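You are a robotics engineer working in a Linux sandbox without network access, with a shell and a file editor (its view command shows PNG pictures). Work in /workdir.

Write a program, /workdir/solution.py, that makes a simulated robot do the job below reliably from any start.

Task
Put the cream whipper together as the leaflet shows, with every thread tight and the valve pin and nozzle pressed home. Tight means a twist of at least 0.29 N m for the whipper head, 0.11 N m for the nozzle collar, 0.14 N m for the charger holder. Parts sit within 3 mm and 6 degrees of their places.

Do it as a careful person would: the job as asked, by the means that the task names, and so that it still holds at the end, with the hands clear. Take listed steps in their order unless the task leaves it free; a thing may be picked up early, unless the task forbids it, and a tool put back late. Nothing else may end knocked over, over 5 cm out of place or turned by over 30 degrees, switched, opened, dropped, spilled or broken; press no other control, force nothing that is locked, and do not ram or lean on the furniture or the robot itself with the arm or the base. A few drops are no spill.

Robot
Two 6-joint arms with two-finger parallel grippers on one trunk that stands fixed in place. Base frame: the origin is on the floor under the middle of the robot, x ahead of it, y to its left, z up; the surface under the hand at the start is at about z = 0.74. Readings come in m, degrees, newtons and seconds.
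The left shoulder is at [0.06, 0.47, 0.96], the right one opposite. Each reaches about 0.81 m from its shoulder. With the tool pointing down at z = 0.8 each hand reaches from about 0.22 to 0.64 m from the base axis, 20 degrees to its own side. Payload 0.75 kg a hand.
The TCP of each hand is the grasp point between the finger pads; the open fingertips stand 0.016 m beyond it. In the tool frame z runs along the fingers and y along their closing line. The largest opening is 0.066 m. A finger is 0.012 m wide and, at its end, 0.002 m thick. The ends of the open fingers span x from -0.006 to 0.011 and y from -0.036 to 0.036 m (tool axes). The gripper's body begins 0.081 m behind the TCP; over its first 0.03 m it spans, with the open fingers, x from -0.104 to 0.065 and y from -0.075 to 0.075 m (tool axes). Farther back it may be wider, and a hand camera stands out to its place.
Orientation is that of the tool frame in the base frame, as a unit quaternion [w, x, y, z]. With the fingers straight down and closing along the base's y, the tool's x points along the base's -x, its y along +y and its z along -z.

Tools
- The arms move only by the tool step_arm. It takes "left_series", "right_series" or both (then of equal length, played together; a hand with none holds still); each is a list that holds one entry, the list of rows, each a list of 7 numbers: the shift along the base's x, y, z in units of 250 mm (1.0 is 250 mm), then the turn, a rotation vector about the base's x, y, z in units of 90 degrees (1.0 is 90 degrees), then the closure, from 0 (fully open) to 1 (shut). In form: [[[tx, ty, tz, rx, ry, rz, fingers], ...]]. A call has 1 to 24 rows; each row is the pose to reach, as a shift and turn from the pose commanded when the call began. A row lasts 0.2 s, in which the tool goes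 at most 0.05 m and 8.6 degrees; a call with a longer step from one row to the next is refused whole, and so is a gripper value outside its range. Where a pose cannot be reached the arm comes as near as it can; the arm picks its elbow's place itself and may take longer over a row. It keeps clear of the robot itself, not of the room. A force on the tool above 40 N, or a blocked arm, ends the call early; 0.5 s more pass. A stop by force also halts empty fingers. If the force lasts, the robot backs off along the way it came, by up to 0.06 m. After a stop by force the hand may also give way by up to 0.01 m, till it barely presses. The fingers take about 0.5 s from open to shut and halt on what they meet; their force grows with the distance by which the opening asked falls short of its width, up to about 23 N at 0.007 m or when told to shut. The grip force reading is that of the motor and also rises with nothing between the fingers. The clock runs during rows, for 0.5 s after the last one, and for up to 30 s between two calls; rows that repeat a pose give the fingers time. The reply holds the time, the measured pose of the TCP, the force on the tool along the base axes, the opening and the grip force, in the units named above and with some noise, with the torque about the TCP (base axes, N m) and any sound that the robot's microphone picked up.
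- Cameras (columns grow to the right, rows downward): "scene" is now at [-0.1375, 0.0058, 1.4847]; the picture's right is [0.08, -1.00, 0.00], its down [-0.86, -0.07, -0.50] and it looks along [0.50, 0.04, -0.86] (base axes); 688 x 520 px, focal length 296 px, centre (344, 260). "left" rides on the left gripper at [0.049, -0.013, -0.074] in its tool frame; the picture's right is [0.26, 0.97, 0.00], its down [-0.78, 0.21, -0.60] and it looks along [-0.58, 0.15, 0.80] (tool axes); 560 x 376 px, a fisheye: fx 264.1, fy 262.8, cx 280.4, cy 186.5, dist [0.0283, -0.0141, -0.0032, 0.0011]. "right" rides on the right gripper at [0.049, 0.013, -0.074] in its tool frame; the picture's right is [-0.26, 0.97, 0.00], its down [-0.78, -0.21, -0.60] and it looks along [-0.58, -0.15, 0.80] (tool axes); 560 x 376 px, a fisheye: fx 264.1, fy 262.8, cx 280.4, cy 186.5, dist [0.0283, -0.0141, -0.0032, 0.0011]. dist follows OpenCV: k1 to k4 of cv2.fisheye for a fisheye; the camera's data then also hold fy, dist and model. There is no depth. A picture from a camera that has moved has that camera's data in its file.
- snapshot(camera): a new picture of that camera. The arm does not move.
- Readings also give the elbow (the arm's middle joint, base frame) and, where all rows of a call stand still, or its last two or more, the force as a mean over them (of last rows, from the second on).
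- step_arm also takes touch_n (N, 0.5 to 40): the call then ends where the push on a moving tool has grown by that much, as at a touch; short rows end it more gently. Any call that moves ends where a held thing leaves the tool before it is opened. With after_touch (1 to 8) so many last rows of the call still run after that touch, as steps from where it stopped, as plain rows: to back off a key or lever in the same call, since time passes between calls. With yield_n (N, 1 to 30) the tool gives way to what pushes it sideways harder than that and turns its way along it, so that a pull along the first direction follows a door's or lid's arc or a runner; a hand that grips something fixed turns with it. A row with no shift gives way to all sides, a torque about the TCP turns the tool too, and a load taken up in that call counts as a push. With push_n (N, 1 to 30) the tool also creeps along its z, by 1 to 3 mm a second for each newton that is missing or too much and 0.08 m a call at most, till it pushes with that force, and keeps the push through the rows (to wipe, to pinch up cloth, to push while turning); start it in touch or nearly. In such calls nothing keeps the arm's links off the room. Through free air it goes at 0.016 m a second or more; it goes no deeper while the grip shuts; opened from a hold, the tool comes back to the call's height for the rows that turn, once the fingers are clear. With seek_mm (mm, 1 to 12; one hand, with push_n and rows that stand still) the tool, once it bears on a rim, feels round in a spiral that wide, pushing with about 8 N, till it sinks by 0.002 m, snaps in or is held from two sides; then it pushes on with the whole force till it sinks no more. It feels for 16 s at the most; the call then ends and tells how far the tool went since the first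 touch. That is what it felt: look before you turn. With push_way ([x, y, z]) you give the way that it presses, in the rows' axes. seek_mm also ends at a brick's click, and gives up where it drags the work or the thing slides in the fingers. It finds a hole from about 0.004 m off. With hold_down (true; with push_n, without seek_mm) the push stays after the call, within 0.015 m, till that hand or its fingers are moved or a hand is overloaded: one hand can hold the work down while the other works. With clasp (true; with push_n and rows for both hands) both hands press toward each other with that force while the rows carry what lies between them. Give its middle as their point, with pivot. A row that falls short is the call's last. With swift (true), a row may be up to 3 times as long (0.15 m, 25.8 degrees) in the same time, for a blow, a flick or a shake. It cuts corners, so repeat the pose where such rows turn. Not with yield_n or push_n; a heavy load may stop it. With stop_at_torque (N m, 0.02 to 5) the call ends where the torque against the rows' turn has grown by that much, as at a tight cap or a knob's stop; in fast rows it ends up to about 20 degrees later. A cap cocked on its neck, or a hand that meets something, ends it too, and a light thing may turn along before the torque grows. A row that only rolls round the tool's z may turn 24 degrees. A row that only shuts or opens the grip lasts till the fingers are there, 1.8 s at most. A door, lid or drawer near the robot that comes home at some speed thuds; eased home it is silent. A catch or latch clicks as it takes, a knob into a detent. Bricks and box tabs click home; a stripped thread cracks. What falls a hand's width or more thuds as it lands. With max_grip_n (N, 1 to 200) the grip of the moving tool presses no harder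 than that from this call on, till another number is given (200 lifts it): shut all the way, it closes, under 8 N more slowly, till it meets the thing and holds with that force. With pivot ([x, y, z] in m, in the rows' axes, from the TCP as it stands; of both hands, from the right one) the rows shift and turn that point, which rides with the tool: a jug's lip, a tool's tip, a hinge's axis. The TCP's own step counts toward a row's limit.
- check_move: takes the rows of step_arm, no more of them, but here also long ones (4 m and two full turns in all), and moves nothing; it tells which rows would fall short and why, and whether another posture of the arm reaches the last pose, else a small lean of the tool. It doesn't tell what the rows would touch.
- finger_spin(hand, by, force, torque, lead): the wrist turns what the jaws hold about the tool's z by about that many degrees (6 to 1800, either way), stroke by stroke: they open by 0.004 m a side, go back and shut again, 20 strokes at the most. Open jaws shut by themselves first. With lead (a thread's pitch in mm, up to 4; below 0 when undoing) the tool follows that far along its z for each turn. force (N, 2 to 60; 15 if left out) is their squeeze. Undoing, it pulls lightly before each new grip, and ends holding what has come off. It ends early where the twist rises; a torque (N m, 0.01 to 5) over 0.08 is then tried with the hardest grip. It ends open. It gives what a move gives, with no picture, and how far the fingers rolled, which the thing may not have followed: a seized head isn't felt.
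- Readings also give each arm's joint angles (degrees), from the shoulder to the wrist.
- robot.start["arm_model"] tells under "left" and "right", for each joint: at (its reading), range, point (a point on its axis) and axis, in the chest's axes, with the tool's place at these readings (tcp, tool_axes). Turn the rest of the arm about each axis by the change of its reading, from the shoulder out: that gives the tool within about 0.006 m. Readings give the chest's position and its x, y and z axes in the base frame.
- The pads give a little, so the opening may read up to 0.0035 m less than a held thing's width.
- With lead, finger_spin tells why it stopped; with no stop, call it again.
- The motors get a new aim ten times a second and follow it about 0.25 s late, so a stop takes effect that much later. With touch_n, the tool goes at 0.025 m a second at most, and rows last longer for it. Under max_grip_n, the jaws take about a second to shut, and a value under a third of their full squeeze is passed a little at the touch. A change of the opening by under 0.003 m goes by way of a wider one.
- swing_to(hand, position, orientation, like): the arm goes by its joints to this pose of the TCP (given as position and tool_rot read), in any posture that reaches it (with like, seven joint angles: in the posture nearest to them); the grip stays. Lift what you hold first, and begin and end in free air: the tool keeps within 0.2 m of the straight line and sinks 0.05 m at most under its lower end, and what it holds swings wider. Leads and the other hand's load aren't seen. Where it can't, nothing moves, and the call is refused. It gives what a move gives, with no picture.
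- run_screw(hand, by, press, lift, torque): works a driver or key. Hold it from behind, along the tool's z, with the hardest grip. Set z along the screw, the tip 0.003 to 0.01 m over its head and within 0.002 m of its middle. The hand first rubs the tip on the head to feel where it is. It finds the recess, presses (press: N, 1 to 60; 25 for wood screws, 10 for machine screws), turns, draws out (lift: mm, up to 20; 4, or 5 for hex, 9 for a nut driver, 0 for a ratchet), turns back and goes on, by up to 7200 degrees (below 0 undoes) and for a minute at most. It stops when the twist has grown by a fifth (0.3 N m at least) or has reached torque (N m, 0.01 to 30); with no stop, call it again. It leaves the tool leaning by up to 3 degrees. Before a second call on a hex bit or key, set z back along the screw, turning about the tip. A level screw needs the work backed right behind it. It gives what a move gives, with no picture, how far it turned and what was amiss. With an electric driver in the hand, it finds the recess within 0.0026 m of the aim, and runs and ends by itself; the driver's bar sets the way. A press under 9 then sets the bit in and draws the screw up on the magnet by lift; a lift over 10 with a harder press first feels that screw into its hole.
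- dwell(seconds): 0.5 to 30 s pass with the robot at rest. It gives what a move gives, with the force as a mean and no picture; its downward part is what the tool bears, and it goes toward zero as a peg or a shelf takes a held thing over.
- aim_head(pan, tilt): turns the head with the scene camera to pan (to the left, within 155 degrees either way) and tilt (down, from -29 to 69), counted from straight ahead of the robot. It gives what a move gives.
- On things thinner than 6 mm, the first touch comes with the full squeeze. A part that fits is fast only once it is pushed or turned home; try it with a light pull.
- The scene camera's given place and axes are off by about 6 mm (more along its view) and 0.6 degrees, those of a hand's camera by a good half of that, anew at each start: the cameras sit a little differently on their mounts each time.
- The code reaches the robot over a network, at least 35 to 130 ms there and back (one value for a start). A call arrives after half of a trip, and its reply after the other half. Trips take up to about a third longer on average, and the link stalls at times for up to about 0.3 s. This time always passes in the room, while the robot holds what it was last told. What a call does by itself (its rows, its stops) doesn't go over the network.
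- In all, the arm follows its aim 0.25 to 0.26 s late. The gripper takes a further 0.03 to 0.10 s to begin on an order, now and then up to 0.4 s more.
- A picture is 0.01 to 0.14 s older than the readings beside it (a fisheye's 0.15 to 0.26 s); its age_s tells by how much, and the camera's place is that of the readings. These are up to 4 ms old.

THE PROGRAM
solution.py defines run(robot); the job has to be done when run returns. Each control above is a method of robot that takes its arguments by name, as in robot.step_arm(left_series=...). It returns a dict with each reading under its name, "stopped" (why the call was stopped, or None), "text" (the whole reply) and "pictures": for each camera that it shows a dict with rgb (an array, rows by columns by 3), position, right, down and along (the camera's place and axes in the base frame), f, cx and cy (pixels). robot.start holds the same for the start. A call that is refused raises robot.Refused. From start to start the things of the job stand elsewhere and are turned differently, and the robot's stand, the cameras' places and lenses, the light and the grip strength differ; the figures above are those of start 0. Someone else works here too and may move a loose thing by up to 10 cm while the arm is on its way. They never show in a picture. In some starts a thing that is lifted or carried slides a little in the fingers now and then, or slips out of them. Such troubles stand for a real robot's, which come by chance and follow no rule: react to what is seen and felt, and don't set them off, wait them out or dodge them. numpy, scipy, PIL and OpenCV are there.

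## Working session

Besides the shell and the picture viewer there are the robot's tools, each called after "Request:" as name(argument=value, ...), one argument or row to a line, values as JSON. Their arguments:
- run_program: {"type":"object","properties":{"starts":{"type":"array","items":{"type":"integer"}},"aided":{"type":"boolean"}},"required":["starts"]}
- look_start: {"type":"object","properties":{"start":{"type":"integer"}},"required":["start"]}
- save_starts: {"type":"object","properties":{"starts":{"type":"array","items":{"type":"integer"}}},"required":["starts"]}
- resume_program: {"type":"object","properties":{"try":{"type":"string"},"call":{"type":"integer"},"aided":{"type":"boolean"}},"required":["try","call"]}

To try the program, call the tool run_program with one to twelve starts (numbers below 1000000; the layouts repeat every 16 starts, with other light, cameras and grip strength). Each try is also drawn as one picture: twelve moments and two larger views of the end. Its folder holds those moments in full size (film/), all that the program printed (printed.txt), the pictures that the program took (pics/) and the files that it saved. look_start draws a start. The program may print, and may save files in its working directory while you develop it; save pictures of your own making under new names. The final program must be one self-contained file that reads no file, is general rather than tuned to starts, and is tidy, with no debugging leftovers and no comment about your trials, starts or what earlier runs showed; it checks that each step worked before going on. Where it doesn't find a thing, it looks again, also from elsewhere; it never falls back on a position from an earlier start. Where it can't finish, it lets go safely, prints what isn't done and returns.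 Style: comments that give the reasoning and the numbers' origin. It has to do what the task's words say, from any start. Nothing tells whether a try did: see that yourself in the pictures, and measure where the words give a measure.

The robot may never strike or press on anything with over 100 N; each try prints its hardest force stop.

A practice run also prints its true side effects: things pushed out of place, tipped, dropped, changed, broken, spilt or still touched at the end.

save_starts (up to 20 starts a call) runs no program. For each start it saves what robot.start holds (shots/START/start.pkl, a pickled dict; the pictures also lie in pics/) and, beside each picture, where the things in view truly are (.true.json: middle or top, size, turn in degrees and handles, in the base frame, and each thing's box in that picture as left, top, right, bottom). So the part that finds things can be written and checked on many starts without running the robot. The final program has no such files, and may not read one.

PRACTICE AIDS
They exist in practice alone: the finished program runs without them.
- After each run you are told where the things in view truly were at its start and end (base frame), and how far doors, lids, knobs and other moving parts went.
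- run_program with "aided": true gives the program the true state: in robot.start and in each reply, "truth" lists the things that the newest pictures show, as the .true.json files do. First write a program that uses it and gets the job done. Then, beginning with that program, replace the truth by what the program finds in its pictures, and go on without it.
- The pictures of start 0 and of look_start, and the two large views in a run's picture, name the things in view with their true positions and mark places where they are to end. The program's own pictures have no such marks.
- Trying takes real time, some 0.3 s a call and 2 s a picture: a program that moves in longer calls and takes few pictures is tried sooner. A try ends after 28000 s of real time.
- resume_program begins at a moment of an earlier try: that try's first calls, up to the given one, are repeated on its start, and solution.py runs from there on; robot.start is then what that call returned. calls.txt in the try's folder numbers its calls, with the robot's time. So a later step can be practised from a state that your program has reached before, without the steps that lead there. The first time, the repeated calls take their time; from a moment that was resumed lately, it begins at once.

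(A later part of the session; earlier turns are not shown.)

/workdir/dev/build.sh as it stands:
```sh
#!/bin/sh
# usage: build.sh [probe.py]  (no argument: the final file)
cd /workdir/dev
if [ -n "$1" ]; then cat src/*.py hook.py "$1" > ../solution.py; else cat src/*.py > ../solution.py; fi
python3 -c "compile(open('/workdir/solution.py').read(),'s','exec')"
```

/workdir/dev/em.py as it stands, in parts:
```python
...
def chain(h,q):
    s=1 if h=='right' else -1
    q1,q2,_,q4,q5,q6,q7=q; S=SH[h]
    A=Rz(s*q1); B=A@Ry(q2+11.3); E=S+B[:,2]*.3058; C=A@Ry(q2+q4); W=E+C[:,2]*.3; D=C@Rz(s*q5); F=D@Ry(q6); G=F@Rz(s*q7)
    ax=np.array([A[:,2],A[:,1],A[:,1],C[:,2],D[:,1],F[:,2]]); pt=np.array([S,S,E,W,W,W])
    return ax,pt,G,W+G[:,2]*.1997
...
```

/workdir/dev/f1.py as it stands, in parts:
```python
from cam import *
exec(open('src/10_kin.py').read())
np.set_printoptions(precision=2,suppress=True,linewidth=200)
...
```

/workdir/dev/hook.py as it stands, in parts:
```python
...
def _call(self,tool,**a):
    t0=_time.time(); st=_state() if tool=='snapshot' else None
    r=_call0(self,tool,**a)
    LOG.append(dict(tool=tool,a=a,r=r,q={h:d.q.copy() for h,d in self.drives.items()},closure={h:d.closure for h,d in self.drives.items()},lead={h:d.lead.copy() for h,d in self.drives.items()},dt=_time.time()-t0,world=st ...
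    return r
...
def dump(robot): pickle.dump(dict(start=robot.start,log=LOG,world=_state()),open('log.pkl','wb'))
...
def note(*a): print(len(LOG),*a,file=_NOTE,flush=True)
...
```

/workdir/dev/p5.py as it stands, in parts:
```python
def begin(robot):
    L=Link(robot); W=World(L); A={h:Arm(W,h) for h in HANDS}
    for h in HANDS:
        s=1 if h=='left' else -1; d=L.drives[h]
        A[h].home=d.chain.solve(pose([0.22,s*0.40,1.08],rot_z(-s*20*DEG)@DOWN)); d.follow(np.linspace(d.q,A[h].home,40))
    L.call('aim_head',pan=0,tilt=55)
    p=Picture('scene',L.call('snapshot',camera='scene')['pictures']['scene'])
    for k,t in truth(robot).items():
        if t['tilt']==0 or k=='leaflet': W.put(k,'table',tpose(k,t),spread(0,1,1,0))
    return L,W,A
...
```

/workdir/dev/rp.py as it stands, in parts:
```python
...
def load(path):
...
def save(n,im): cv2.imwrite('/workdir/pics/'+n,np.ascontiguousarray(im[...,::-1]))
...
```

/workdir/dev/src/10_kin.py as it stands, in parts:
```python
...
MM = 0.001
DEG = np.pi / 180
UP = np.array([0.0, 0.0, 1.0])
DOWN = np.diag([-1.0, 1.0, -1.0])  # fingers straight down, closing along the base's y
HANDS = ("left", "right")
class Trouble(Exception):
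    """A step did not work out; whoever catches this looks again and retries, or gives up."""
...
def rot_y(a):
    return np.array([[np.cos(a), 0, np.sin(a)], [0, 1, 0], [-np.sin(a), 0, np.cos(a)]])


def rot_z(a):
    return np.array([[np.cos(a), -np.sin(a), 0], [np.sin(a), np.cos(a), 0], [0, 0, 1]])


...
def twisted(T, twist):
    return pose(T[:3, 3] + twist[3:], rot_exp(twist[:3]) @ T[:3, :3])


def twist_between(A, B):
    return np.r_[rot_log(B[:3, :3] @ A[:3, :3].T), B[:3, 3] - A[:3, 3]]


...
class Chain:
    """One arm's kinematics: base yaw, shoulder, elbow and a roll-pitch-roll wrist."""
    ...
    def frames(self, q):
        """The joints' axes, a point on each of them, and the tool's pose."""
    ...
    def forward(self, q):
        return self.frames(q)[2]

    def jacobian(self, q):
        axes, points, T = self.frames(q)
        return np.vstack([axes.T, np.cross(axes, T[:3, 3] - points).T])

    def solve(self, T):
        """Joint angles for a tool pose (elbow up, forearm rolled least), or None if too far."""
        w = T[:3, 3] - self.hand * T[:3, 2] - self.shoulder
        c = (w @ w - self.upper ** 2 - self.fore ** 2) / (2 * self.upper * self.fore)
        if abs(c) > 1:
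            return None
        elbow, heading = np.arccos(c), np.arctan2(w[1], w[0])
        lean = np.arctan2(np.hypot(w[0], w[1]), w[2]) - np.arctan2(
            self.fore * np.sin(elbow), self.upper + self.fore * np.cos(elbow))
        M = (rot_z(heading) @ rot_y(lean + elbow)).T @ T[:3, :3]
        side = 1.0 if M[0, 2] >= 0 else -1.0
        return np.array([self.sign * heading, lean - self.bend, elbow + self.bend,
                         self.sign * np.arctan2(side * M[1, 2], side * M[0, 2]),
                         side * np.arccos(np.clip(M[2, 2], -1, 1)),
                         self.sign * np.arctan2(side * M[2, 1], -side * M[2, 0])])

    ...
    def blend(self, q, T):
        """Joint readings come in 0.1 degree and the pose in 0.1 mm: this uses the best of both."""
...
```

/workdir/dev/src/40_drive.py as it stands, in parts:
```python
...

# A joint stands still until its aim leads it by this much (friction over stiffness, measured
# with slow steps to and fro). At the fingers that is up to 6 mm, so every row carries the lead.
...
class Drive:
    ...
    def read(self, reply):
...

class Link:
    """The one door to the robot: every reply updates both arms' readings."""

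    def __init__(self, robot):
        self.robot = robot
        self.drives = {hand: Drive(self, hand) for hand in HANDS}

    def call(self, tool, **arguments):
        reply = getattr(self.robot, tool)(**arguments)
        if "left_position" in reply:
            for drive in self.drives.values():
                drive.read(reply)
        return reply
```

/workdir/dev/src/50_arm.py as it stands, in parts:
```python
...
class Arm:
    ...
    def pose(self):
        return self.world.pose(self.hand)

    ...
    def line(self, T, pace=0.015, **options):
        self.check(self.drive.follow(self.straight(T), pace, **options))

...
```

```bash
cd /workdir/dev && export OMP_NUM_THREADS=1 OPENBLAS_NUM_THREADS=1 && cat > an2.py <<'E'
exec(open('rp.py').read())
for s in (1,4):
    D=load(f'/workdir/runs/007_start{s}'); st=D['start']; L=D['log']
    ch={h:Chain(st['arm_model'][h],np.array(st['chest position'])) for h in HANDS}
    n=0
    for i,e in enumerate(L):
        if e['tool']!='step_arm' or i==0: continue
        h='left' if 'left_series' in e['a'] else 'right'; rows=np.array(e['a'][h+'_series'][0])
        if len(rows)>5: continue
        q0=L[i-1]['q'][h]; c0=ch[h].forward(q0+L[i-1]['lead'][h])
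        qs=[ch[h].solve(twisted(c0,np.r_[r[3:6]*90*DEG,r[:3]*.25])) for r in rows]
        n+=1
        if n<10: print(h[0],'q',(q0/DEG).round(),'want',(qs[-1]-q0)/DEG,'got',(e['q'][h]-q0)/DEG,'F',e['r'][h+'_ft_force'])
E
python3 an2.py; cat p3.py
```

```text
r q [ 59.  33.  69.   2.  53. 129.] want [-0.48 -2.52  5.66  2.01 -6.53 -1.31] got [ 0.03  0.03 -0.07 -0.03 -0.13  0.33] F [2.8, 5.8, 1.1]
r q [47. 23. 80.  3. 82. 27.] want [-0.75 -1.51  3.48  1.41 -4.77 -1.62] got [-0.04 -0.03  0.01 -0.   -0.29 -0.35] F [2.0, 1.3, 1.0]
r q [ 47.  18.  88.   3.  78. 117.] want [-0.17 -1.76  3.12  1.3  -3.71 -0.7 ] got [-0.03 -0.05  0.2   0.54  0.02 -0.23] F [1.8, 3.0, 0.8]
r q [64. 46. 65.  4. 72. 14.] want [-0.28 -0.47  0.28 -0.    0.18 -0.28] got [-0.52 -0.58  1.13 -0.02  0.31 -0.38] F [-1.1, -1.2, -2.0]
r q [63. 46. 66.  4. 72. 13.] want [ 0.47  0.24 -1.71 -0.01 -0.27  0.2 ] got [ 0.52  0.35 -1.68 -0.09  0.    0.49] F [3.8, 6.2, -1.3]
r q [64. 46. 65.  4. 72. 14.] want [-0.56 -0.46  1.66  0.1  -0.14 -0.78] got [-0.38 -0.18  1.41  0.06 -0.18 -0.98] F [2.0, 2.6, -2.3]
r q [ 32.  32.  91.   2.  47. -16.] want [-0.34 -0.21 -0.28  0.12  0.49 -0.43] got [-0.22  0.   -0.76  0.21  0.4  -0.45] F [3.7, 2.2, 0.6]
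r q [ 32.  32.  90.   2.  47. -17.] want [-0.24 -0.21  0.96 -0.17  0.16  0.02] got [ 0.02 -0.04  0.88 -0.19  0.36  0.15] F [-1.7, 0.2, -1.4]
r q [ 32.  32.  91.   2.  48. -17.] want [-0.14 -0.17 -0.79  0.2  -0.58 -0.13] got [-0.12 -0.02 -0.7   0.45 -0.81 -0.5 ] F [-2.1, -1.6, 1.2]
r q [ 61.  35.  66.  -3.  54. 128.] want [-0.4  -1.96  4.87  1.37 -5.99 -1.29] got [ 0.16  0.25 -0.2  -0.19 -0.02  0.18] F [3.5, 6.0, 2.4]
r q [34. 35. 61. -3. 88. 11.] want [-0.69 -1.99  4.25  1.57 -4.61 -1.05] got [ 0.07  0.05 -0.22  0.01 -0.14 -0.14] F [-4.1, -3.5, -2.0]
r q [ 33.  30.  70.  -3.  84. 101.] want [-0.11 -2.27  3.84  1.46 -4.44 -0.68] got [-0.05 -0.06  0.05  0.3   0.33  0.08] F [-1.6, -1.9, -2.1]
r q [54. 44. 67. -2. 74. 26.] want [ 0.89 -1.89  2.83 -0.   -3.82  6.73] got [ 0.66  0.7  -0.43 -0.21 -0.26  6.62] F [-2.8, -2.4, -1.3]
r q [ 56.  39.  76.  -3.  69. 124.] want [-0.25 -1.3   1.76  1.4  -2.79 -0.87] got [ 0.03 -0.05  0.03  0.29  0.21  0.14] F [-2.5, -1.7, -1.1]
r q [62. 55. 49. -3. 80. 10.] want [-0.27 -0.46  0.3   0.    0.15 -0.27] got [-0.58 -0.01  0.4  -0.03  0.13 -0.58] F [-3.8, -6.0, -1.3]
r q [62. 55. 49. -3. 81. 10.] want [ 0.61 -0.44 -0.22 -0.    0.03  0.62] got [ 0.59  0.01 -0.23 -0.09 -0.31  0.51] F [1.1, 2.2, -1.1]
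r q [62. 55. 49. -3. 80. 10.] want [-0.56 -0.46  0.25  0.11  0.34 -0.4 ] got [-0.46 -0.03  0.53  0.1   0.24 -0.48] F [-0.6, -1.8, -1.0]
r q [ 64.  48.  58.  -3.  79. 155.] want [-0.46 -3.64  5.46  0.56 -5.21  5.47] got [ 0.06 -0.02  0.13 -0.04  0.17  5.96] F [-0.9, -0.9, -2.6]
def run(robot):
    b=B(robot); rng=np.random.default_rng(1)
    h='right'
    cp,cR=b.pose(h); cp=cp.copy(); out=[]
    def go(p,R,**k):
        nonlocal cp,cR
        b.rel(h,p-cp,Rot.from_matrix(R@cR.T).as_rotvec(),**k); cp,cR=p.copy(),R.copy()
        out.append(('go',cp,cR,b.st()))
    def dw(t):
        b.rec('dwell',robot.dwell(seconds=t)); out.append(('dw',cp,cR,b.st()))
    p0=np.array([0.40,-0.2,0.96]); R0=Rz(40)@DOWN
    go(p0,R0)
    for t in(.5,.5,1,2,4,8): dw(t)
    for ax in range(3):
        e=np.eye(3)[ax]
        go(p0-e*0.02,R0)
        for s in list(np.arange(-6,7,2))+list(np.arange(4,-13,-2)): go(p0+e*s/1000,R0)
        for t in(.5,1,2,4): dw(t)
    for i in range(30):
        go(p0+rng.normal(0,.008,3),Rot.from_rotvec(rng.normal(0,.02,3)).as_matrix()@R0)
    for a in(0,20,40,20,0): go(p0,Rz(a)@R0,w=8)
    pickle.dump(out,open('mo.pkl','wb'))
    go(np.array([0.27,-0.35,1.05]),DOWN)
    # bottle grip, start 1
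    dq=np.array([-0.31,-0.5,0.92,-0.14,-1.69,2.12])
    def fk(h,q):
        s=1 if h=='right' else -1
        A=Rz(s*q[0]); E=SH[h]+(A@Ry(q[1]+11.3))[:,2]*.3058; C=A@Ry(q[1]+q[2]); G=C@Rz(s*q[3])@Ry(q[4])@Rz(s*q[5])
        return E+C[:,2]*.3+G[:,2]*.1997,G
    h='left'; c=np.array([0.341,-0.13,0.84]); az=-65; R=Rz(az)@Ry(-75)@DOWN; a=Rz(az)@[1,0,0]
    def tr(p,R): return fk(h,ik(h,p,R)-dq)
    b.move(h,*tr(c-a*0.12+[0,0,0.15],R)); b.fine(h,*tr(c-a*0.08,R)); b.snap(h,wait=.5); b.snap('scene')
    for d in(0.04,0.03,0.025,0.02):
        b.fine(h,*tr(c-a*d,R),v=0.005); r=b.snap(h,wait=.5); print(d,b.last['left_ft_force'],[t['centre'] for t in r['truth'] if 'bottle' in t['name']])
    b.rel(h,g=1.,hold=3); r=b.snap(h,wait=.5); print(b.last['left_gripper_width'],b.last['left_grasp_force'],b.last['left_ft_force'],[t for t in r['truth'] if 'bottle' in t['name']])
    b.rel(h,[0,0,.03],v=.01); r=b.snap('scene',wait=.5); print(b.last['left_gripper_width'],b.last['left_grasp_force'],b.last['left_ft_force'],[t for t in r['truth'] if 'bottle' in t['name']])
    b.snap(h)
    b.rel(h,[0,0,-.03],v=.01); r=b.snap('scene',wait=.5); print(b.last['left_gripper_width'],b.last['left_grasp_force'],b.last['left_ft_force'],[t for t in r['truth'] if 'bottle' in t['name']])
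    b.move('right',[0.341,-0.13,1.0],DOWN); b.move('right',[0.341,-0.13,0.93],DOWN); b.snap('scene'); b.snap('left'); b.snap('right')
    for k in range(5):
        b.rel("right",rv=[0,0,np.radians(45)])
    b.snap('scene'); b.snap('left')
    b.save()
```

```bash
cd /workdir/dev && export OMP_NUM_THREADS=1 OPENBLAS_NUM_THREADS=1 && cat > an2.py <<'E'
exec(open('rp.py').read())
def rd(r,h):
    w,x,y,z=r[h+'_tool_rot']; return pose(r[h+'_position'],Rotation.from_quat([x,y,z,w]).as_matrix())
for s in (1,):
    D=load(f'/workdir/runs/007_start{s}'); st=D['start']; L=D['log']
    h='right'; ch=Chain(st['arm_model'][h],np.array(st['chest position'])); cmd=rd(st,h)
    for i,e in enumerate(L):
        if e['tool']!='step_arm' or h+'_series' not in e['a']: continue
        rows=np.array(e['a'][h+'_series'][0]); r=rows[-1]
        cmd=twisted(cmd,np.r_[r[3:6]*90*DEG,r[:3]*.25]); d=twist_between(rd(e['r'],h),cmd)
        print(i,len(rows),'rot',round(np.linalg.norm(r[3:6])*90),'c-m',d[:3]/DEG,(d[3:]/MM).round(1),'lead',e['lead'][h]/DEG,'F',e['r'][h+'_ft_force'],e['r']['stopped'] or '',e['r']['text'].split('time_s')[0][:80])
E
python3 an2.py
```

```text
1 10 rot 20 c-m [-0.54  0.09 -0.05] [ 2.1  1.9 -4. ] lead [ 0.86  0.63  0.4  -0.5  -0.72  0.84] F [-2.6, -0.5, -1.1]  
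4 19 rot 31 c-m [ 0.67 -0.1  -0.02] [ 2.1 -1.3  7. ] lead [-0.3  -1.81  1.16  0.33 -0.27 -0.41] F [1.5, 4.6, 0.4]  
6 13 rot 57 c-m [ 0.64 -1.42 -0.46] [2.4 4.9 9.3] lead [ 1.05  0.21 -0.5  -2.84 -1.17  2.79] F [-2.3, -2.3, -2.3]  
8 24 rot 139 c-m [1.65 0.21 0.09] [0.1 4.2 3.6] lead [-0.21 -1.74  5.04  1.71 -6.18 -0.96] F [-3.4, -5.2, -0.6]  
9 3 rot 1 c-m [2.03 0.04 0.34] [1.  1.3 7.7] lead [-0.5  -2.55  5.72  2.04 -6.4  -1.64] F [2.8, 5.8, 1.1]  
11 24 rot 142 c-m [ 0.93 -1.66 -0.07] [ 1.7  0.7 14.8] lead [ 0.27 -2.4   3.7  -1.   -4.93  0.2 ] F [4.8, 7.7, -1.4]  
12 16 rot 77 c-m [ 1.63 -2.03 -0.36] [ 1.   2.9 10.4] lead [-0.31 -1.41  2.81  1.91 -4.3  -1.97] F [-0.1, -0.8, -1.8]  
14 24 rot 131 c-m [ 0.56 -0.54 -0.12] [ 0.6 -0.9  7.7] lead [-1.02 -2.29  4.1   1.71 -4.42 -1.27] F [4.4, 5.2, -0.4]  
15 1 rot 1 c-m [ 0.24 -0.71  0.22] [1.6 2.1 4.5] lead [-0.71 -1.48  3.48  1.41 -4.49 -1.27] F [2.0, 1.3, 1.0]  
17 12 rot 50 c-m [-0.05 -1.59 -0.01] [3.2 1.4 4.9] lead [ 0.48  0.04 -0.23 -1.31  0.08  1.08] F [-0.8, 0.1, -1.3]  
19 24 rot 141 c-m [ 1.8  -0.05 -0.54] [ 0.7 -1.3  5.3] lead [-0.44 -2.54  3.74  1.   -4.06 -0.35] F [4.9, 4.9, -0.7]  
20 3 rot 1 c-m [ 1.41 -0.02 -0.08] [1.5 1.5 3.2] lead [-0.15 -1.71  2.92  0.76 -3.73 -0.46] F [1.8, 3.0, 0.8]  
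22 24 rot 142 c-m [ 0.01 -1.03  0.4 ] [ 1.2  3.6 -0.3] lead [ 0.42 -0.45  1.3  -0.44 -2.58  0.14] F [-2.9, -3.6, -1.0]  
23 18 rot 88 c-m [ 1.07 -1.75 -0.22] [ 0.1 -1.2  2.7] lead [-0.28 -1.36  2.18  0.46 -2.41 -0.27] F [3.7, 3.6, 0.5]  
25 23 rot 110 c-m [-0.05 -0.62  0.12] [1.7 1.9 5.3] lead [ 0.   -0.58  0.53  0.21 -1.8  -0.21] F [2.2, 2.9, -0.7]  
27 4 rot 0 c-m [ 0.64 -0.93  0.26] [1.9 7.1 8.2] lead [ 0.23  0.11 -0.85  0.02 -0.13  0.1 ] F [-1.1, -1.2, -2.0]  
28 4 rot 1 c-m [ 0.34 -0.69  0.32] [2.5 3.1 6.4] lead [-0.28 -0.24  0.84  0.09 -0.14 -0.39] F [3.8, 6.2, -1.3]  
29 4 rot 1 c-m [ 0.73 -1.01 -0.12] [3.  5.7 9.5] lead [ 0.1  -0.05 -0.57  0.05  0.03  0.59] F [2.0, 2.6, -2.3]  
30 24 rot 141 c-m [ 2.88 -1.51  0.48] [ 0.3  4.9 11.6] lead [ 0.76 -2.91  4.84 -1.2  -5.46  0.2 ] F [3.7, 8.8, -2.2]  
31 8 rot 29 c-m [ 2.42 -0.84 -0.39] [3.6 4.6 7.6] lead [ 0.14 -2.32  4.6  -0.46 -5.79  0.24] F [0.3, -0.9, -2.0]  
33 24 rot 101 c-m [ 1.25 -2.5  -0.46] [ 0.   0.8 11.7] lead [-0.65 -2.69  3.94  1.77 -3.1  -1.09] F [7.4, 6.5, -0.2]  
34 16 rot 70 c-m [-0.12 -1.27  0.03] [4.1 6.1 3.9] lead [-0.39 -0.65  2.51  2.04 -4.49 -2.27] F [-3.6, -2.6, -1.4]  
36 4 rot 0 c-m [-0.46 -0.93 -0.1 ] [2.4 3.6 3.3] lead [-0.12 -0.22  0.48 -0.09  0.09  0.02] F [3.7, 2.2, 0.6]  
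37 4 rot 1 c-m [-0.   -1.51 -0.11] [5.8 4.5 5.1] lead [-0.14 -0.17 -0.39  0.1  -0.28 -0.15] F [-1.7, 0.2, -1.4]  
38 4 rot 1 c-m [-0.59 -0.84 -0.3 ] [2.5 2.7 3. ] lead [-0.02 -0.16  0.31 -0.35  0.52  0.37] F [-2.1, -1.6, 1.2]  
39 24 rot 134 c-m [ 1.4   0.06 -0.51] [4.3 1.4 0.3] lead [-0.53 -0.67  1.47  0.81 -2.31 -0.56] F [-5.2, -3.3, 0.2]  
40 7 rot 16 c-m [ 1.62 -1.06  0.28] [5.  3.8 5.3] lead [-0.07 -1.33  1.59  0.19 -2.69 -0.71] F [1.5, 0.7, -0.1]  
42 24 rot 122 c-m [-0.46  0.02 -0.08] [ 1.7  0.7 -2.6] lead [ 0.84 -2.03  2.73 -1.2  -2.21  1.17] F [-1.8, -0.5, -1.9]  
```

```bash
cd /workdir/dev && cat > p6.py <<'E'
def main(robot):
    L=Link(robot); rng=np.random.default_rng(int(abs(robot.start['left_position'][0])*1e4)); out=[]
    D=L.drives; cmd={}
    def quat(T): x,y,z,w=Rotation.from_matrix(T[:3,:3]).as_quat(); return [w,x,y,z]
    def go(aims,tag):
        a={}; q0={h:D[h].q.copy() for h in HANDS}
        for h in HANDS:
            tw=[twist_between(cmd[h],D[h].chain.forward(q)) for q in aims[h]]
            a[h+'_series']=[[np.r_[t[3:]/.25,t[:3]/(90*DEG),0].tolist() for t in tw]]; cmd[h]=D[h].chain.forward(aims[h][-1])
        r=L.call('step_arm',**a)
        for h in HANDS: out.append(dict(h=h,tag=tag,k=k,q0=q0[h],aims=np.array(aims[h]),q=D[h].q.copy(),F=D[h].force,stop=r['stopped']))
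    for k,(r,z,lean,yaw) in enumerate([(.3,1.06,0,0),(.42,1.04,0,100),(.5,1.03,0,-60),(.6,1.03,30,0),(.25,.95,0,0),(.33,.92,0,90)]):
        c={}
        for h in HANDS:
            s=1 if h=='left' else -1; az=-s*(25 if k<4 else 10)*DEG; ch=D[h].chain
            if k==3: az=-s*8*DEG
            T=pose([*(ch.shoulder[:2]+r*np.array([np.cos(az),np.sin(az)])),z],rot_z(az)@rot_y(-lean*DEG)@rot_z(yaw*DEG)@DOWN)
            c[h]=ch.solve(T)
            r_=L.call('swing_to',hand=h,position=T[:3,3].tolist(),orientation=quat(T),like=np.insert(c[h]/DEG,2,0).tolist()); cmd[h]=T
            note(h,(c[h]-D[h].q)/DEG,r_['text'].split('time_s')[0])
        for i in range(26):
            aim={h:c[h]+rng.uniform(-1,1,6)*np.array([1,1.6,1.4,1,1,1])*DEG for h in HANDS}
            if i%2: go({h:[aim[h]]*3 for h in HANDS},'step')
            else: go({h:list(np.linspace(D[h].chain.solve(cmd[h]),aim[h],5)[1:])+[aim[h]] for h in HANDS},'ramp')
            if i%9==8:
                go({h:[aim[h]]*10 for h in HANDS},'wait')
    pickle.dump(out,open('id.pkl','wb'))
E
./build.sh p6.py
```

```text
(no output)
```

Request:
run_program(
  starts=[1,5],
)

```text
start 1: the program ran to its end; ended at 275 s after 180 calls; force stops 0; side effects: none; picture: runs/008_start1/film.png
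truly, at the start (base frame, m): whipper bottle middle [0.341, -0.13, 0.816], turned 74.0 degrees; neck gasket middle [0.368, 0.174, 0.748], turned 97.0 degrees; neck sieve middle [0.458, 0.22, 0.76], turned -56.0 degrees; whipper head middle [0.441, 0.036, 0.766], turned -134.0 degrees; valve pin middle [0.263, 0.008, 0.751], turned 65.0 degrees; nozzle collar middle [0.539, 0.224, 0.76], turned -19.0 degrees; piping nozzle middle [0.479, -0.192, 0.755], turned -83.0 degrees; charger holder middle [0.281, 0.103, 0.783], turned 51.0 degrees; cream whipper parts tray middle [0.41, 0.13, 0.749], turned -90.0 degrees; cream whipper leaflet middle [0.645, -0.07, 0.873], turned -85.0 degrees
truly, at the end (base frame, m): whipper bottle middle [0.341, -0.13, 0.816], turned 74.0 degrees; neck gasket middle [0.368, 0.174, 0.748], turned 97.0 degrees; neck sieve middle [0.458, 0.22, 0.76], turned -56.0 degrees; whipper head middle [0.441, 0.036, 0.766], turned -134.0 degrees; valve pin middle [0.263, 0.008, 0.751], turned 65.0 degrees; nozzle collar middle [0.539, 0.224, 0.76], turned -19.0 degrees; piping nozzle middle [0.479, -0.192, 0.755], turned -83.0 degrees; charger holder middle [0.281, 0.103, 0.783], turned 51.0 degrees; cream whipper parts tray middle [0.41, 0.13, 0.749], turned -90.0 degrees; cream whipper leaflet middle [0.645, -0.07, 0.873], turned -85.0 degrees

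start 5: the program ran to its end; ended at 267 s after 180 calls; force stops 0; side effects: none; picture: runs/008_start5/film.png
truly, at the start (base frame, m): whipper bottle middle [0.438, -0.112, 0.816], turned 180.0 degrees; neck gasket middle [0.37, 0.21, 0.748], turned -90.0 degrees; neck sieve middle [0.294, 0.31, 0.756], turned -98.0 degrees; whipper head middle [0.444, 0.079, 0.766], turned 17.0 degrees; valve pin middle [0.451, -0.18, 0.751], turned 107.0 degrees; nozzle collar middle [0.346, -0.149, 0.76], turned 161.0 degrees; piping nozzle middle [0.479, 0.009, 0.759], turned 71.0 degrees; charger holder middle [0.519, 0.241, 0.783], turned -92.0 degrees; cream whipper parts tray middle [0.41, 0.13, 0.749], turned -90.0 degrees; cream whipper leaflet middle [0.636, -0.044, 0.873], turned -93.0 degrees
truly, at the end (base frame, m): whipper bottle middle [0.438, -0.112, 0.816], turned 180.0 degrees; neck gasket middle [0.37, 0.21, 0.748], turned -90.0 degrees; neck sieve middle [0.294, 0.31, 0.756], turned -98.0 degrees; whipper head middle [0.444, 0.079, 0.766], turned 17.0 degrees; valve pin middle [0.451, -0.18, 0.751], turned 107.0 degrees; nozzle collar middle [0.346, -0.149, 0.76], turned 161.0 degrees; piping nozzle middle [0.479, 0.009, 0.759], turned 71.0 degrees; charger holder middle [0.519, 0.241, 0.783], turned -92.0 degrees; cream whipper parts tray middle [0.41, 0.13, 0.749], turned -90.0 degrees
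```

```bash
cd /workdir/dev && export OMP_NUM_THREADS=1 OPENBLAS_NUM_THREADS=1 && cat ../runs/008_start1/notes.txt | cut -c1-150; cat > an3.py <<'E'
exec(open('rp.py').read())
O=pickle.load(open('/workdir/runs/008_start1/id.pkl','rb'))
Wd=270; im=np.full((4*Wd,6*Wd,3),255,np.uint8)
cols=[(255,0,0),(0,160,0),(0,0,255),(200,150,0),(200,0,200),(0,170,170)]
for row,(s,h) in enumerate([(1,'left'),(1,'right'),(5,'left'),(5,'right')]):
    O=[o for o in pickle.load(open(f'/workdir/runs/008_start{s}/id.pkl','rb')) if o['h']==h]
    for j in range(6):
        c=np.array([j*Wd+Wd//2,row*Wd+Wd//2]); f=lambda x,y:tuple((c+np.array([x*50,-y*100])).round().astype(int))
        for g in(-1,-.5,0,.5,1): cv2.line(im,f(-2.5,g),f(2.5,g),(200,)*3 if g else (0,)*3,1)
        for g in(-2,-1,0,1,2): cv2.line(im,f(g,-1.25),f(g,1.25),(200,)*3 if g else (0,)*3,1)
        for o in O:
            cv2.circle(im,f((o['aims'][-1][j]-o['q0'][j])/DEG,(o['aims'][-1][j]-o['q'][j])/DEG),3 if o['tag']!='wait' else 5,cols[o['k']],-1 if o['tag']=='step' else 1)
save('m.png',im)
E
python3 an3.py
```

```text
1 left [-0.15 -1.18  0.09  0.09 -0.25 -0.09] 
2 right [-0.   -1.03 -0.02 -0.14 -0.12 -0.36] 
31 left [-0.08 -0.19 -0.85 -0.1   0.02  0.33] 
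32 right [-0.13 -0.14 -1.04  0.1   0.25 -0.54] 
61 left [-0.14 -0.42 -0.7  -0.02  0.08 -0.27] 
62 right [-0.1  -0.56 -0.52 -0.16 -0.12  0.39] 
91 left [ 0.06 -1.61  0.18  0.02 -0.7   0.21] 
92 right [ 0.05 -2.18 -0.01  0.06 -0.39 -0.03] 
121 left [ 0.2  -1.02  0.16  0.14  0.03 -0.03] 
122 right [ 0.11 -1.03  0.21 -0.11  0.03  0.05] 
151 left [ 0.02 -0.11 -0.78  0.05 -0.2   0.3 ] 
152 right [ 0.06 -0.16 -0.73 -0.02 -0.21 -0.11] 
```

View /workdir/pics/m.png

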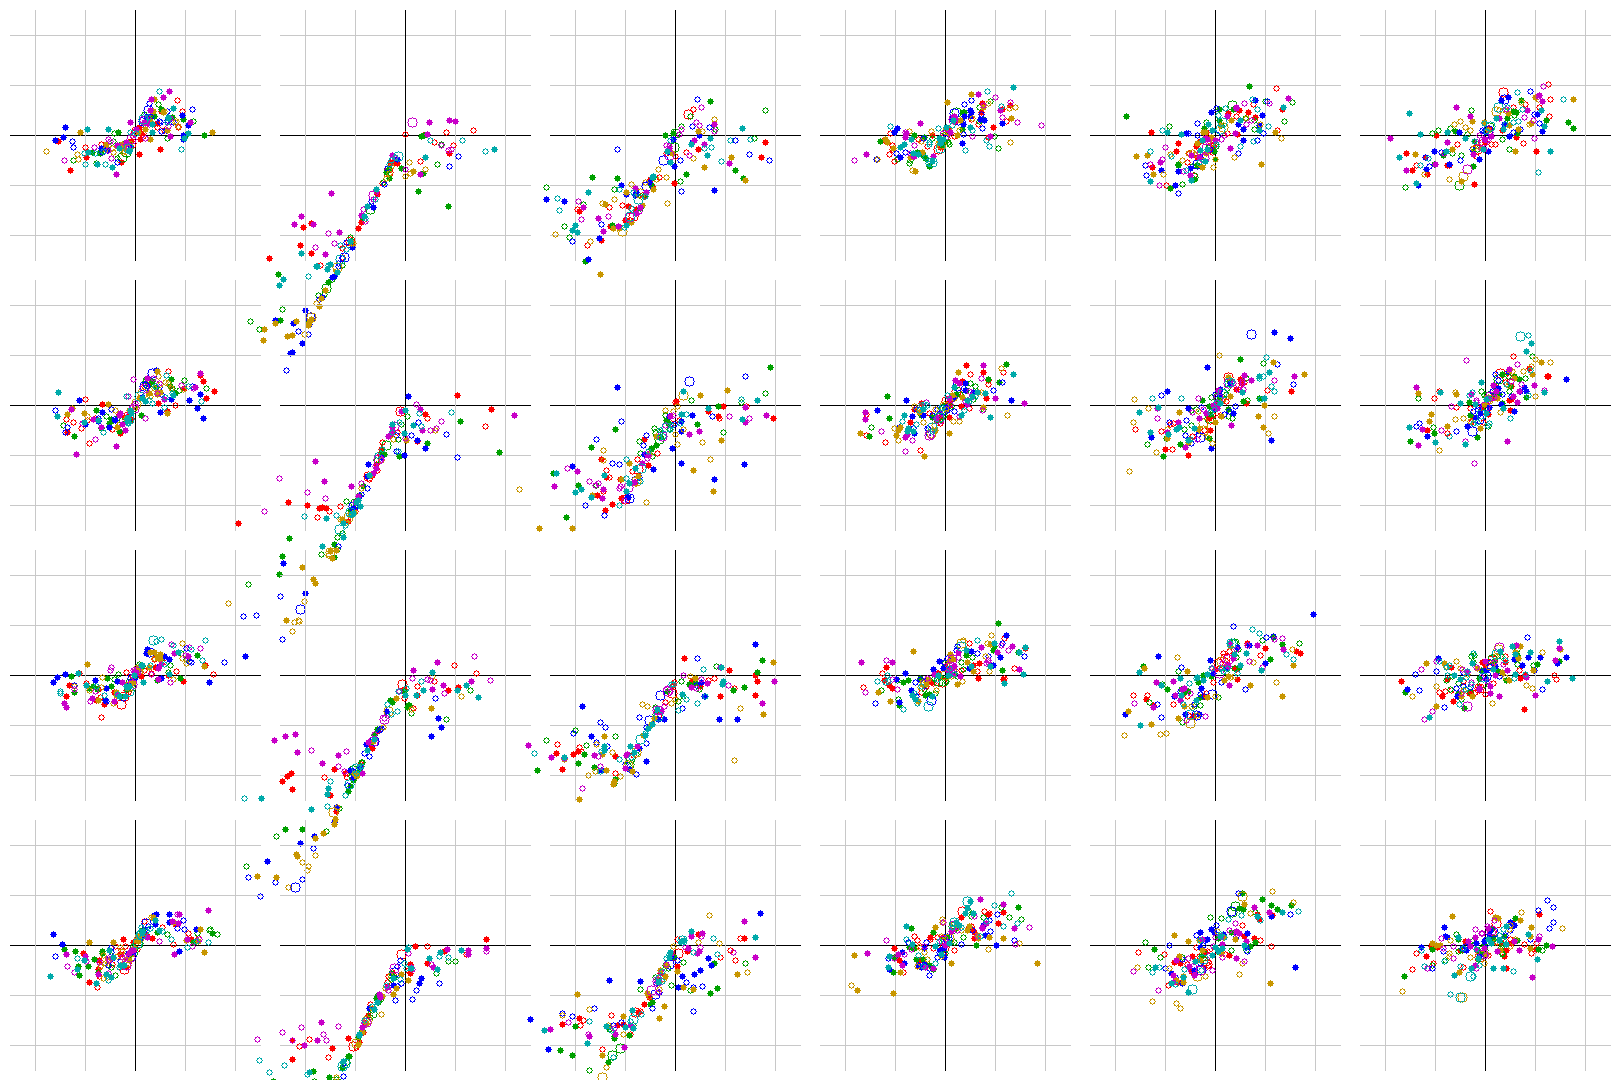

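```bash
cd /workdir/dev && export OMP_NUM_THREADS=1 OPENBLAS_NUM_THREADS=1 && cat > an4.py <<'E'
exec(open('rp.py').read())
from scipy.optimize import least_squares
st=load('/workdir/runs/008_start1')['start']
def grav(ch,q):
    ax,pt,T=ch.frames(q); com=[(pt[1]+pt[2])/2,(pt[2]+pt[3])/2,pt[3]+T[:3,2]*.08]; m=[.8,.7,.7]
    return np.array([sum(np.cross(com[k]-pt[j],[0,0,-9.81*m[k]])@ax[j] for k in range(f,3)) for j,f in enumerate([0,0,1,2,2,2])])
for s,h in [(1,'left'),(1,'right'),(5,'left'),(5,'right')]:
    ch=Chain(st['arm_model'][h],np.array(st['chest position']))
    O=[o for o in pickle.load(open(f'/workdir/runs/008_start{s}/id.pkl','rb')) if o['h']==h]
    aim=np.array([o['aims'][-1] for o in O])/DEG; q0=np.array([o['q0'] for o in O])/DEG; q=np.array([o['q'] for o in O])/DEG
    G=np.array([grav(ch,o['q']) for o in O]); step=np.array([o['tag']=='step' for o in O]); R=np.zeros_like(q); MV=np.zeros_like(q)
    for j in range(6):
        def pred(p):
            mid=p[0]+p[1]*G[:,j]; sl=p[2]+p[3]*abs(G[:,j]); d=np.clip(q0[:,j],aim[:,j]-mid-sl,aim[:,j]-mid+sl)-q0[:,j]
            return d*(1+np.where(step,p[4],p[5]))
        f=least_squares(lambda p:np.r_[pred(p)-(q-q0)[:,j],p*.05],[0,-.2*(j in(1,2)),.2,.1*(j in(1,2)),0,0]); d=pred(f.x); R[:,j]=(q-q0)[:,j]-d; MV[:,j]=d
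        print(s,h[0],j,f.x,'G',G[:,j].min().round(1),G[:,j].max().round(1),'rms step/ramp/stuck',R[step&(d!=0),j].std().round(2),R[~step&(d!=0),j].std().round(2),R[d==0,j].std().round(2))
    print(np.corrcoef(R.T)[np.triu_indices(6,1)],'lag1',np.array([np.corrcoef(R[1:,j],R[:-1,j])[0,1] for j in range(6)]))
    C=np.array([ch.jacobian(o['q'])@r*DEG for o,r in zip(O,R)]); print('cart',C.std(0)[:3]/DEG,C.std(0)[3:]/MM)
E
python3 an4.py
```

```text
1 l 0 [-0.   -0.    0.16 -0.    0.07 -0.01] G 0.0 0.0 rms step/ramp/stuck 0.12 0.09 0.09
1 l 1 [-0.14 -0.16  0.21  0.09 -0.   -0.11] G 2.3 7.0 rms step/ramp/stuck 0.17 0.11 0.05
1 l 2 [-0.12 -0.11  0.37 -0.02 -0.01 -0.06] G 2.6 3.4 rms step/ramp/stuck 0.22 0.2 0.12
1 l 3 [ 0.02  4.55  0.14 -2.55 -0.05 -0.05] G -0.0 0.0 rms step/ramp/stuck 0.11 0.12 0.08
1 l 4 [-0.04 -0.35  0.17 -0.49 -0.06 -0.09] G -0.0 0.3 rms step/ramp/stuck 0.16 0.16 0.14
1 l 5 [ 0.01  0.    0.11 -0.   -0.07 -0.14] G -0.0 0.0 rms step/ramp/stuck 0.18 0.18 0.09
[ 0.15 -0.08 -0.41  0.07  0.51 -0.44 -0.13  0.36  0.09  0.01 -0.68  0.01  0.02 -0.34 -0.04] lag1 [-0.04 -0.11  0.14 -0.08  0.06  0.09]
cart [0.13 0.16 0.14] [0.54 0.62 0.97]
1 r 0 [-0.   -0.    0.16  0.    0.04 -0.01] G 0.0 0.0 rms step/ramp/stuck 0.12 0.09 0.09
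1 r 1 [-0.09 -0.17  0.03  0.12 -0.03 -0.05] G 2.3 7.0 rms step/ramp/stuck 0.17 0.12 0.08
1 r 2 [-0.27 -0.06  0.62 -0.13 -0.08 -0.1 ] G 2.6 3.4 rms step/ramp/stuck 0.25 0.18 0.13
1 r 3 [-0.03  3.66  0.13 -2.62 -0.06 -0.09] G -0.0 0.0 rms step/ramp/stuck 0.12 0.13 0.08
1 r 4 [-0.   -0.36  0.13 -0.25 -0.12 -0.08] G -0.0 0.3 rms step/ramp/stuck 0.21 0.18 0.11
1 r 5 [ 0.06  0.    0.1  -0.   -0.1  -0.15] G -0.0 0.0 rms step/ramp/stuck 0.17 0.18 0.09
[-0.01 -0.01 -0.48 -0.01  0.58 -0.54  0.14  0.4  -0.04 -0.03 -0.67 -0.01  0.08 -0.37 -0.05] lag1 [ 0.1  -0.11  0.07 -0.04  0.04  0.13]
cart [0.12 0.17 0.13] [0.6  0.62 0.99]
5 l 0 [-0.01  0.    0.14  0.    0.04 -0.03] G 0.0 0.0 rms step/ramp/stuck 0.1 0.11 0.04
5 l 1 [-0.07 -0.16  0.15  0.09  0.01 -0.09] G 2.3 7.0 rms step/ramp/stuck 0.12 0.11 0.06
5 l 2 [-0.14 -0.11  0.35  0.01 -0.01  0.08] G 2.6 3.4 rms step/ramp/stuck 0.16 0.16 0.12
5 l 3 [ 0.03  4.13  0.13 -4.59 -0.04 -0.07] G -0.0 0.0 rms step/ramp/stuck 0.13 0.11 0.08
5 l 4 [-0.   -0.52  0.17 -0.08 -0.03 -0.1 ] G -0.0 0.3 rms step/ramp/stuck 0.15 0.16 0.13
5 l 5 [ 0.    0.    0.05  0.   -0.06 -0.03] G -0.0 0.0 rms step/ramp/stuck 0.15 0.14 0.1
[ 0.02 -0.08 -0.42  0.01  0.52 -0.5  -0.02  0.39  0.03  0.08 -0.61 -0.08 -0.08 -0.4  -0.03] lag1 [-0.07 -0.01 -0.01 -0.02 -0.01 -0.04]
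cart [0.11 0.16 0.12] [0.53 0.59 0.73]
5 r 0 [-0.01  0.    0.17  0.    0.04  0.03] G 0.0 0.0 rms step/ramp/stuck 0.12 0.09 0.03
5 r 1 [-0.08 -0.16  0.03  0.11 -0.11 -0.09] G 2.3 7.0 rms step/ramp/stuck 0.11 0.09 0.06
5 r 2 [ 0.31 -0.27  0.78 -0.14 -0.05 -0.05] G 2.7 3.4 rms step/ramp/stuck 0.19 0.2 0.12
5 r 3 [ 0.06  3.93  0.12 -3.32 -0.09 -0.08] G -0.0 0.0 rms step/ramp/stuck 0.14 0.12 0.11
5 r 4 [-0.01 -0.25  0.09  0.08 -0.14 -0.15] G -0.0 0.3 rms step/ramp/stuck 0.18 0.18 0.12
5 r 5 [-0.   -0.    0.06 -0.    0.03 -0.1 ] G -0.0 0.0 rms step/ramp/stuck 0.14 0.15 0.09
[-0.03 -0.12 -0.59  0.07  0.5  -0.41  0.03  0.35 -0.05  0.17 -0.69 -0.   -0.15 -0.48  0.01] lag1 [0.02 0.09 0.1  0.03 0.02 0.2 ]
cart [0.12 0.15 0.12] [0.48 0.56 0.9 ]
```

```bash
cd /workdir/dev
python3 - <<'E'
p='src/40_drive.py'; s=open(p).read()
a=s.index('# A joint stands still'); b=s.index('class Link:')
s=s[:a]+'''# A joint comes to rest short of its aim: gravity pulls it down by SAG for each N m, and friction
# holds it within a band of SLACK + LOADED for each N m (degrees, measured with steps to and
# fro). At the fingers that makes up to 15 mm, so every row's aim leads by as much.
SAG = np.array([0, 0.18, 0.15, 0, 0.35, 0]) * DEG
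SLACK = np.array([0.16, 0.1, 0.1, 0.13, 0.15, 0.08]) * DEG
LOADED = np.array([0, 0.1, 0.07, 0, 0, 0]) * DEG
OPEN = 0.066


class Drive:
    """Moves one arm along paths of joint angles, as the motors read them."""

    def __init__(self, link, hand):
        self.link, self.hand = link, hand
        start = link.robot.start
        self.chain = Chain(start["arm_model"][hand], np.array(start["chest position"]))
        self.closure = 0.0
        self.read(start)
        self.rebase()

    def read(self, reply):
        w, x, y, z = reply[self.hand + "_tool_rot"]
        T = pose(reply[self.hand + "_position"], Rotation.from_quat([x, y, z, w]).as_matrix())
        self.q = self.chain.blend(np.delete(reply[self.hand + "_joint angles"], 2) * DEG, T)
        self.width = reply[self.hand + "_gripper_width"]
        self.force = np.array(reply[self.hand + "_ft_force"])
        self.moment = np.array(reply[self.hand + "_moment"])

    def band(self, q):
        """The middle and half width of the aims at which the joints rest at q."""
        torque = self.chain.weight(q)
        return q - SAG * torque, SLACK + LOADED * abs(torque)

    def rebase(self):
        """Rows count from the robot's own aim, which it doesn't tell; this guesses it afresh."""
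        self.aim, self.sure = self.band(self.q)[0], False

    def play(self, aims, **options):
        """Sends these joint aims as rows. Returns why the robot stopped early, or None."""
        now = self.chain.forward(self.aim)
        twists = [twist_between(now, self.chain.forward(aim)) for aim in aims]
        rows = [np.r_[t[3:] / 0.25, t[:3] / (90 * DEG), self.closure].tolist() for t in twists]
        reply = self.link.call("step_arm", **{self.hand + "_series": [rows]}, **options)
        stop = reply["stopped"] or ("out of reach" if "out of reach" in reply["text"] else None)
        self.aim = aims[-1]
        if stop:
            self.rebase()
        return stop

    def follow(self, path, pace=0.034, free=True, **options):
        """Runs along a dense joint path at `pace` m a row. Returns why it stopped, or None."""
        path = np.array(path)
        poses = [self.chain.forward(q) for q in path]
        steps = np.array([twist_between(a, b) for a, b in zip(poses, poses[1:])])
        # A row may go 50 mm and 8.6 degrees; the rest is kept for the change of lead.
        cost = np.maximum(np.linalg.norm(steps[:, 3:], axis=1) / pace,
                          np.linalg.norm(steps[:, :3], axis=1) / (6 * DEG)) + 1e-9
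        cost = np.r_[0, np.cumsum(cost)]
        marks = np.linspace(0, cost[-1], int(np.ceil(cost[-1])) + 1)
        knots = np.array([np.interp(marks, cost, path[:, j]) for j in range(6)]).T
        middle, half = self.band(knots[0])
        aims, resting, way = [], knots[0], np.clip((self.aim - middle) / half, -1, 1)
        for q in knots[1:]:
            # Joints that have under 0.03 degree to go are left where friction holds them.
            going = abs(q - resting) > 0.03 * DEG
            way, resting = np.where(going, np.sign(q - resting), way), np.where(going, q, resting)
            middle, half = self.band(resting)
            aims.append(middle + way * half)
        aims += aims[-1:] * 2  # time to come to rest before a picture
        for k in range(0, len(aims), 24):
            stop = self.play(aims[k:k + 24], **options)
            if stop:
                return stop
        if free:
            # What is left over tells of the aim or of a load; 0.15 degree of it is chance.
            self.aim = self.aim + (0.4 if self.sure else 1) * (self.q - resting)
            self.sure = True
        return None

    def grip(self, opening, **options):
        self.closure = float(np.clip(1 - opening / OPEN, 0, 1))
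        return self.play([self.aim] * 3, **options)


'''+s[b:]
s=s.replace('''        reply = getattr(self.robot, tool)(**arguments)
''','''        try:
            reply = getattr(self.robot, tool)(**arguments)
        except self.robot.Refused as why:
            raise Trouble(f"{tool} was refused: {why}") from why
''')
open(p,'w').write(s)
p='src/10_kin.py'; s=open(p).read()
s=s.replace('''    def solve(self, T):''','''    def weight(self, q):
        """Gravity's torque on each joint, for upper arm, forearm and hand of 0.8, 0.7, 0.7 kg."""
        axes, points, T = self.frames(q)
        middles = [points[1:3].mean(0), points[2:4].mean(0), points[3] + 0.08 * T[:3, 2]]
        arms = np.cross(np.array(middles) - points[:, None], -9.81 * UP)
        carried = np.array([[0.8, 0.7, 0.7]] * 2 + [[0, 0.7, 0.7]] + [[0, 0, 0.7]] * 3)
        return np.einsum("jkc,jk,jc->j", arms, carried, axes)

    def solve(self, T):''')
open(p,'w').write(s)
p='hook.py'; s=open(p).read(); s=s.replace("lead={h:d.lead.copy()","aim={h:d.aim.copy()"); open(p,'w').write(s)
p='p5.py'; s=open(p).read(); s=s.replace("m=[]","m=[twist_between(a.pose(),GOAL[0])[3:]/MM]").replace("def begin(","""GOAL=[0]
_tr=Arm.travel
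def _travel(self,q,*a):
    _tr(self,q,*a); GOAL[0]=twisted(self.pose(),self.chain.jacobian(q)@(q-self.drive.q))
Arm.travel=_travel
def begin(""").replace(".135,",".12,"); open(p,'w').write(s)
E
./build.sh p5.py
```

```text
(no output)
```

Request:
run_program(
  starts=[2,3,9],
  aided=true,
)

```text
start 2: the program ran to its end; ended at 142 s after 63 calls; force stops 0; side effects: none; picture: runs/009_start2/film.png
truly, at the start (base frame, m): whipper bottle middle [0.453, -0.29, 0.816], turned -126.0 degrees; neck gasket middle [0.42, 0.11, 0.748], turned -90.0 degrees; neck sieve middle [0.518, 0.109, 0.76], turned -111.0 degrees; whipper head middle [0.521, -0.178, 0.762], turned -94.0 degrees; valve pin middle [0.295, 0.031, 0.751], turned -149.0 degrees; nozzle collar middle [0.299, 0.077, 0.76], turned 152.0 degrees; piping nozzle middle [0.328, -0.25, 0.755], turned -131.0 degrees; charger holder middle [0.439, -0.166, 0.783], turned -174.0 degrees; cream whipper parts tray middle [0.46, 0.03, 0.749], turned -90.0 degrees
truly, at the end (base frame, m): whipper bottle middle [0.453, -0.29, 0.816], turned -126.0 degrees; neck gasket middle [0.42, 0.11, 0.748], turned -90.0 degrees; neck sieve middle [0.518, 0.109, 0.76], turned -111.0 degrees; whipper head middle [0.521, -0.178, 0.762], turned -94.0 degrees; valve pin middle [0.295, 0.031, 0.751], turned -149.0 degrees; nozzle collar middle [0.299, 0.077, 0.76], turned 152.0 degrees; piping nozzle middle [0.328, -0.25, 0.755], turned -131.0 degrees; charger holder middle [0.439, -0.166, 0.783], turned -174.0 degrees

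start 3: the program ran to its end; ended at 180 s after 77 calls; force stops 0; side effects: none; picture: runs/009_start3/film.png
truly, at the start (base frame, m): whipper bottle middle [0.311, -0.193, 0.816], turned 59.0 degrees; neck gasket middle [0.43, -0.039, 0.748], turned 94.0 degrees; neck sieve middle [0.36, 0.099, 0.76], turned -112.0 degrees; whipper head middle [0.434, -0.238, 0.762], turned -94.0 degrees; valve pin middle [0.587, 0.055, 0.751], turned -45.0 degrees; nozzle collar middle [0.52, 0.21, 0.76], turned -7.0 degrees; piping nozzle middle [0.436, 0.091, 0.759], turned 125.0 degrees; charger holder middle [0.308, 0.177, 0.783], turned 145.0 degrees; cream whipper parts tray middle [0.41, 0.03, 0.749], turned -90.0 degrees; cream whipper leaflet middle [0.665, -0.228, 0.873], turned -89.0 degrees
truly, at the end (base frame, m): whipper bottle middle [0.311, -0.193, 0.816], turned 59.0 degrees; neck gasket middle [0.43, -0.039, 0.748], turned 94.0 degrees; neck sieve middle [0.36, 0.099, 0.76], turned -112.0 degrees; whipper head middle [0.434, -0.238, 0.762], turned -94.0 degrees; valve pin middle [0.587, 0.055, 0.751], turned -45.0 degrees; nozzle collar middle [0.52, 0.21, 0.76], turned -7.0 degrees; piping nozzle middle [0.436, 0.091, 0.759], turned 125.0 degrees; charger holder middle [0.308, 0.177, 0.783], turned 145.0 degrees

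start 9: the program ran to its end; ended at 188 s after 75 calls; force stops 0; side effects: none; picture: runs/009_start9/film.png
truly, at the start (base frame, m): whipper bottle middle [0.44, -0.109, 0.816], turned 158.0 degrees; neck gasket middle [0.37, 0.21, 0.748], turned -90.0 degrees; neck sieve middle [0.545, 0.302, 0.756], turned 174.0 degrees; whipper head middle [0.454, 0.073, 0.766], turned -169.0 degrees; valve pin middle [0.564, 0.167, 0.751], turned 99.0 degrees; nozzle collar middle [0.263, -0.107, 0.76], turned -176.0 degrees; piping nozzle middle [0.305, -0.087, 0.755], turned 93.0 degrees; charger holder middle [0.311, -0.137, 0.783], turned 103.0 degrees; cream whipper parts tray middle [0.41, 0.13, 0.749], turned -90.0 degrees; cream whipper leaflet middle [0.644, -0.138, 0.873], turned -86.0 degrees
truly, at the end (base frame, m): whipper bottle middle [0.44, -0.109, 0.816], turned 158.0 degrees; neck gasket middle [0.395, 0.167, 0.748], turned -90.0 degrees; neck sieve middle [0.545, 0.302, 0.756], turned 174.0 degrees; whipper head middle [0.454, 0.073, 0.766], turned -169.0 degrees; valve pin middle [0.564, 0.167, 0.751], turned 99.0 degrees; nozzle collar middle [0.263, -0.107, 0.76], turned -176.0 degrees; piping nozzle middle [0.305, -0.087, 0.755], turned 93.0 degrees; charger holder middle [0.311, -0.137, 0.783], turned 103.0 degrees
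```

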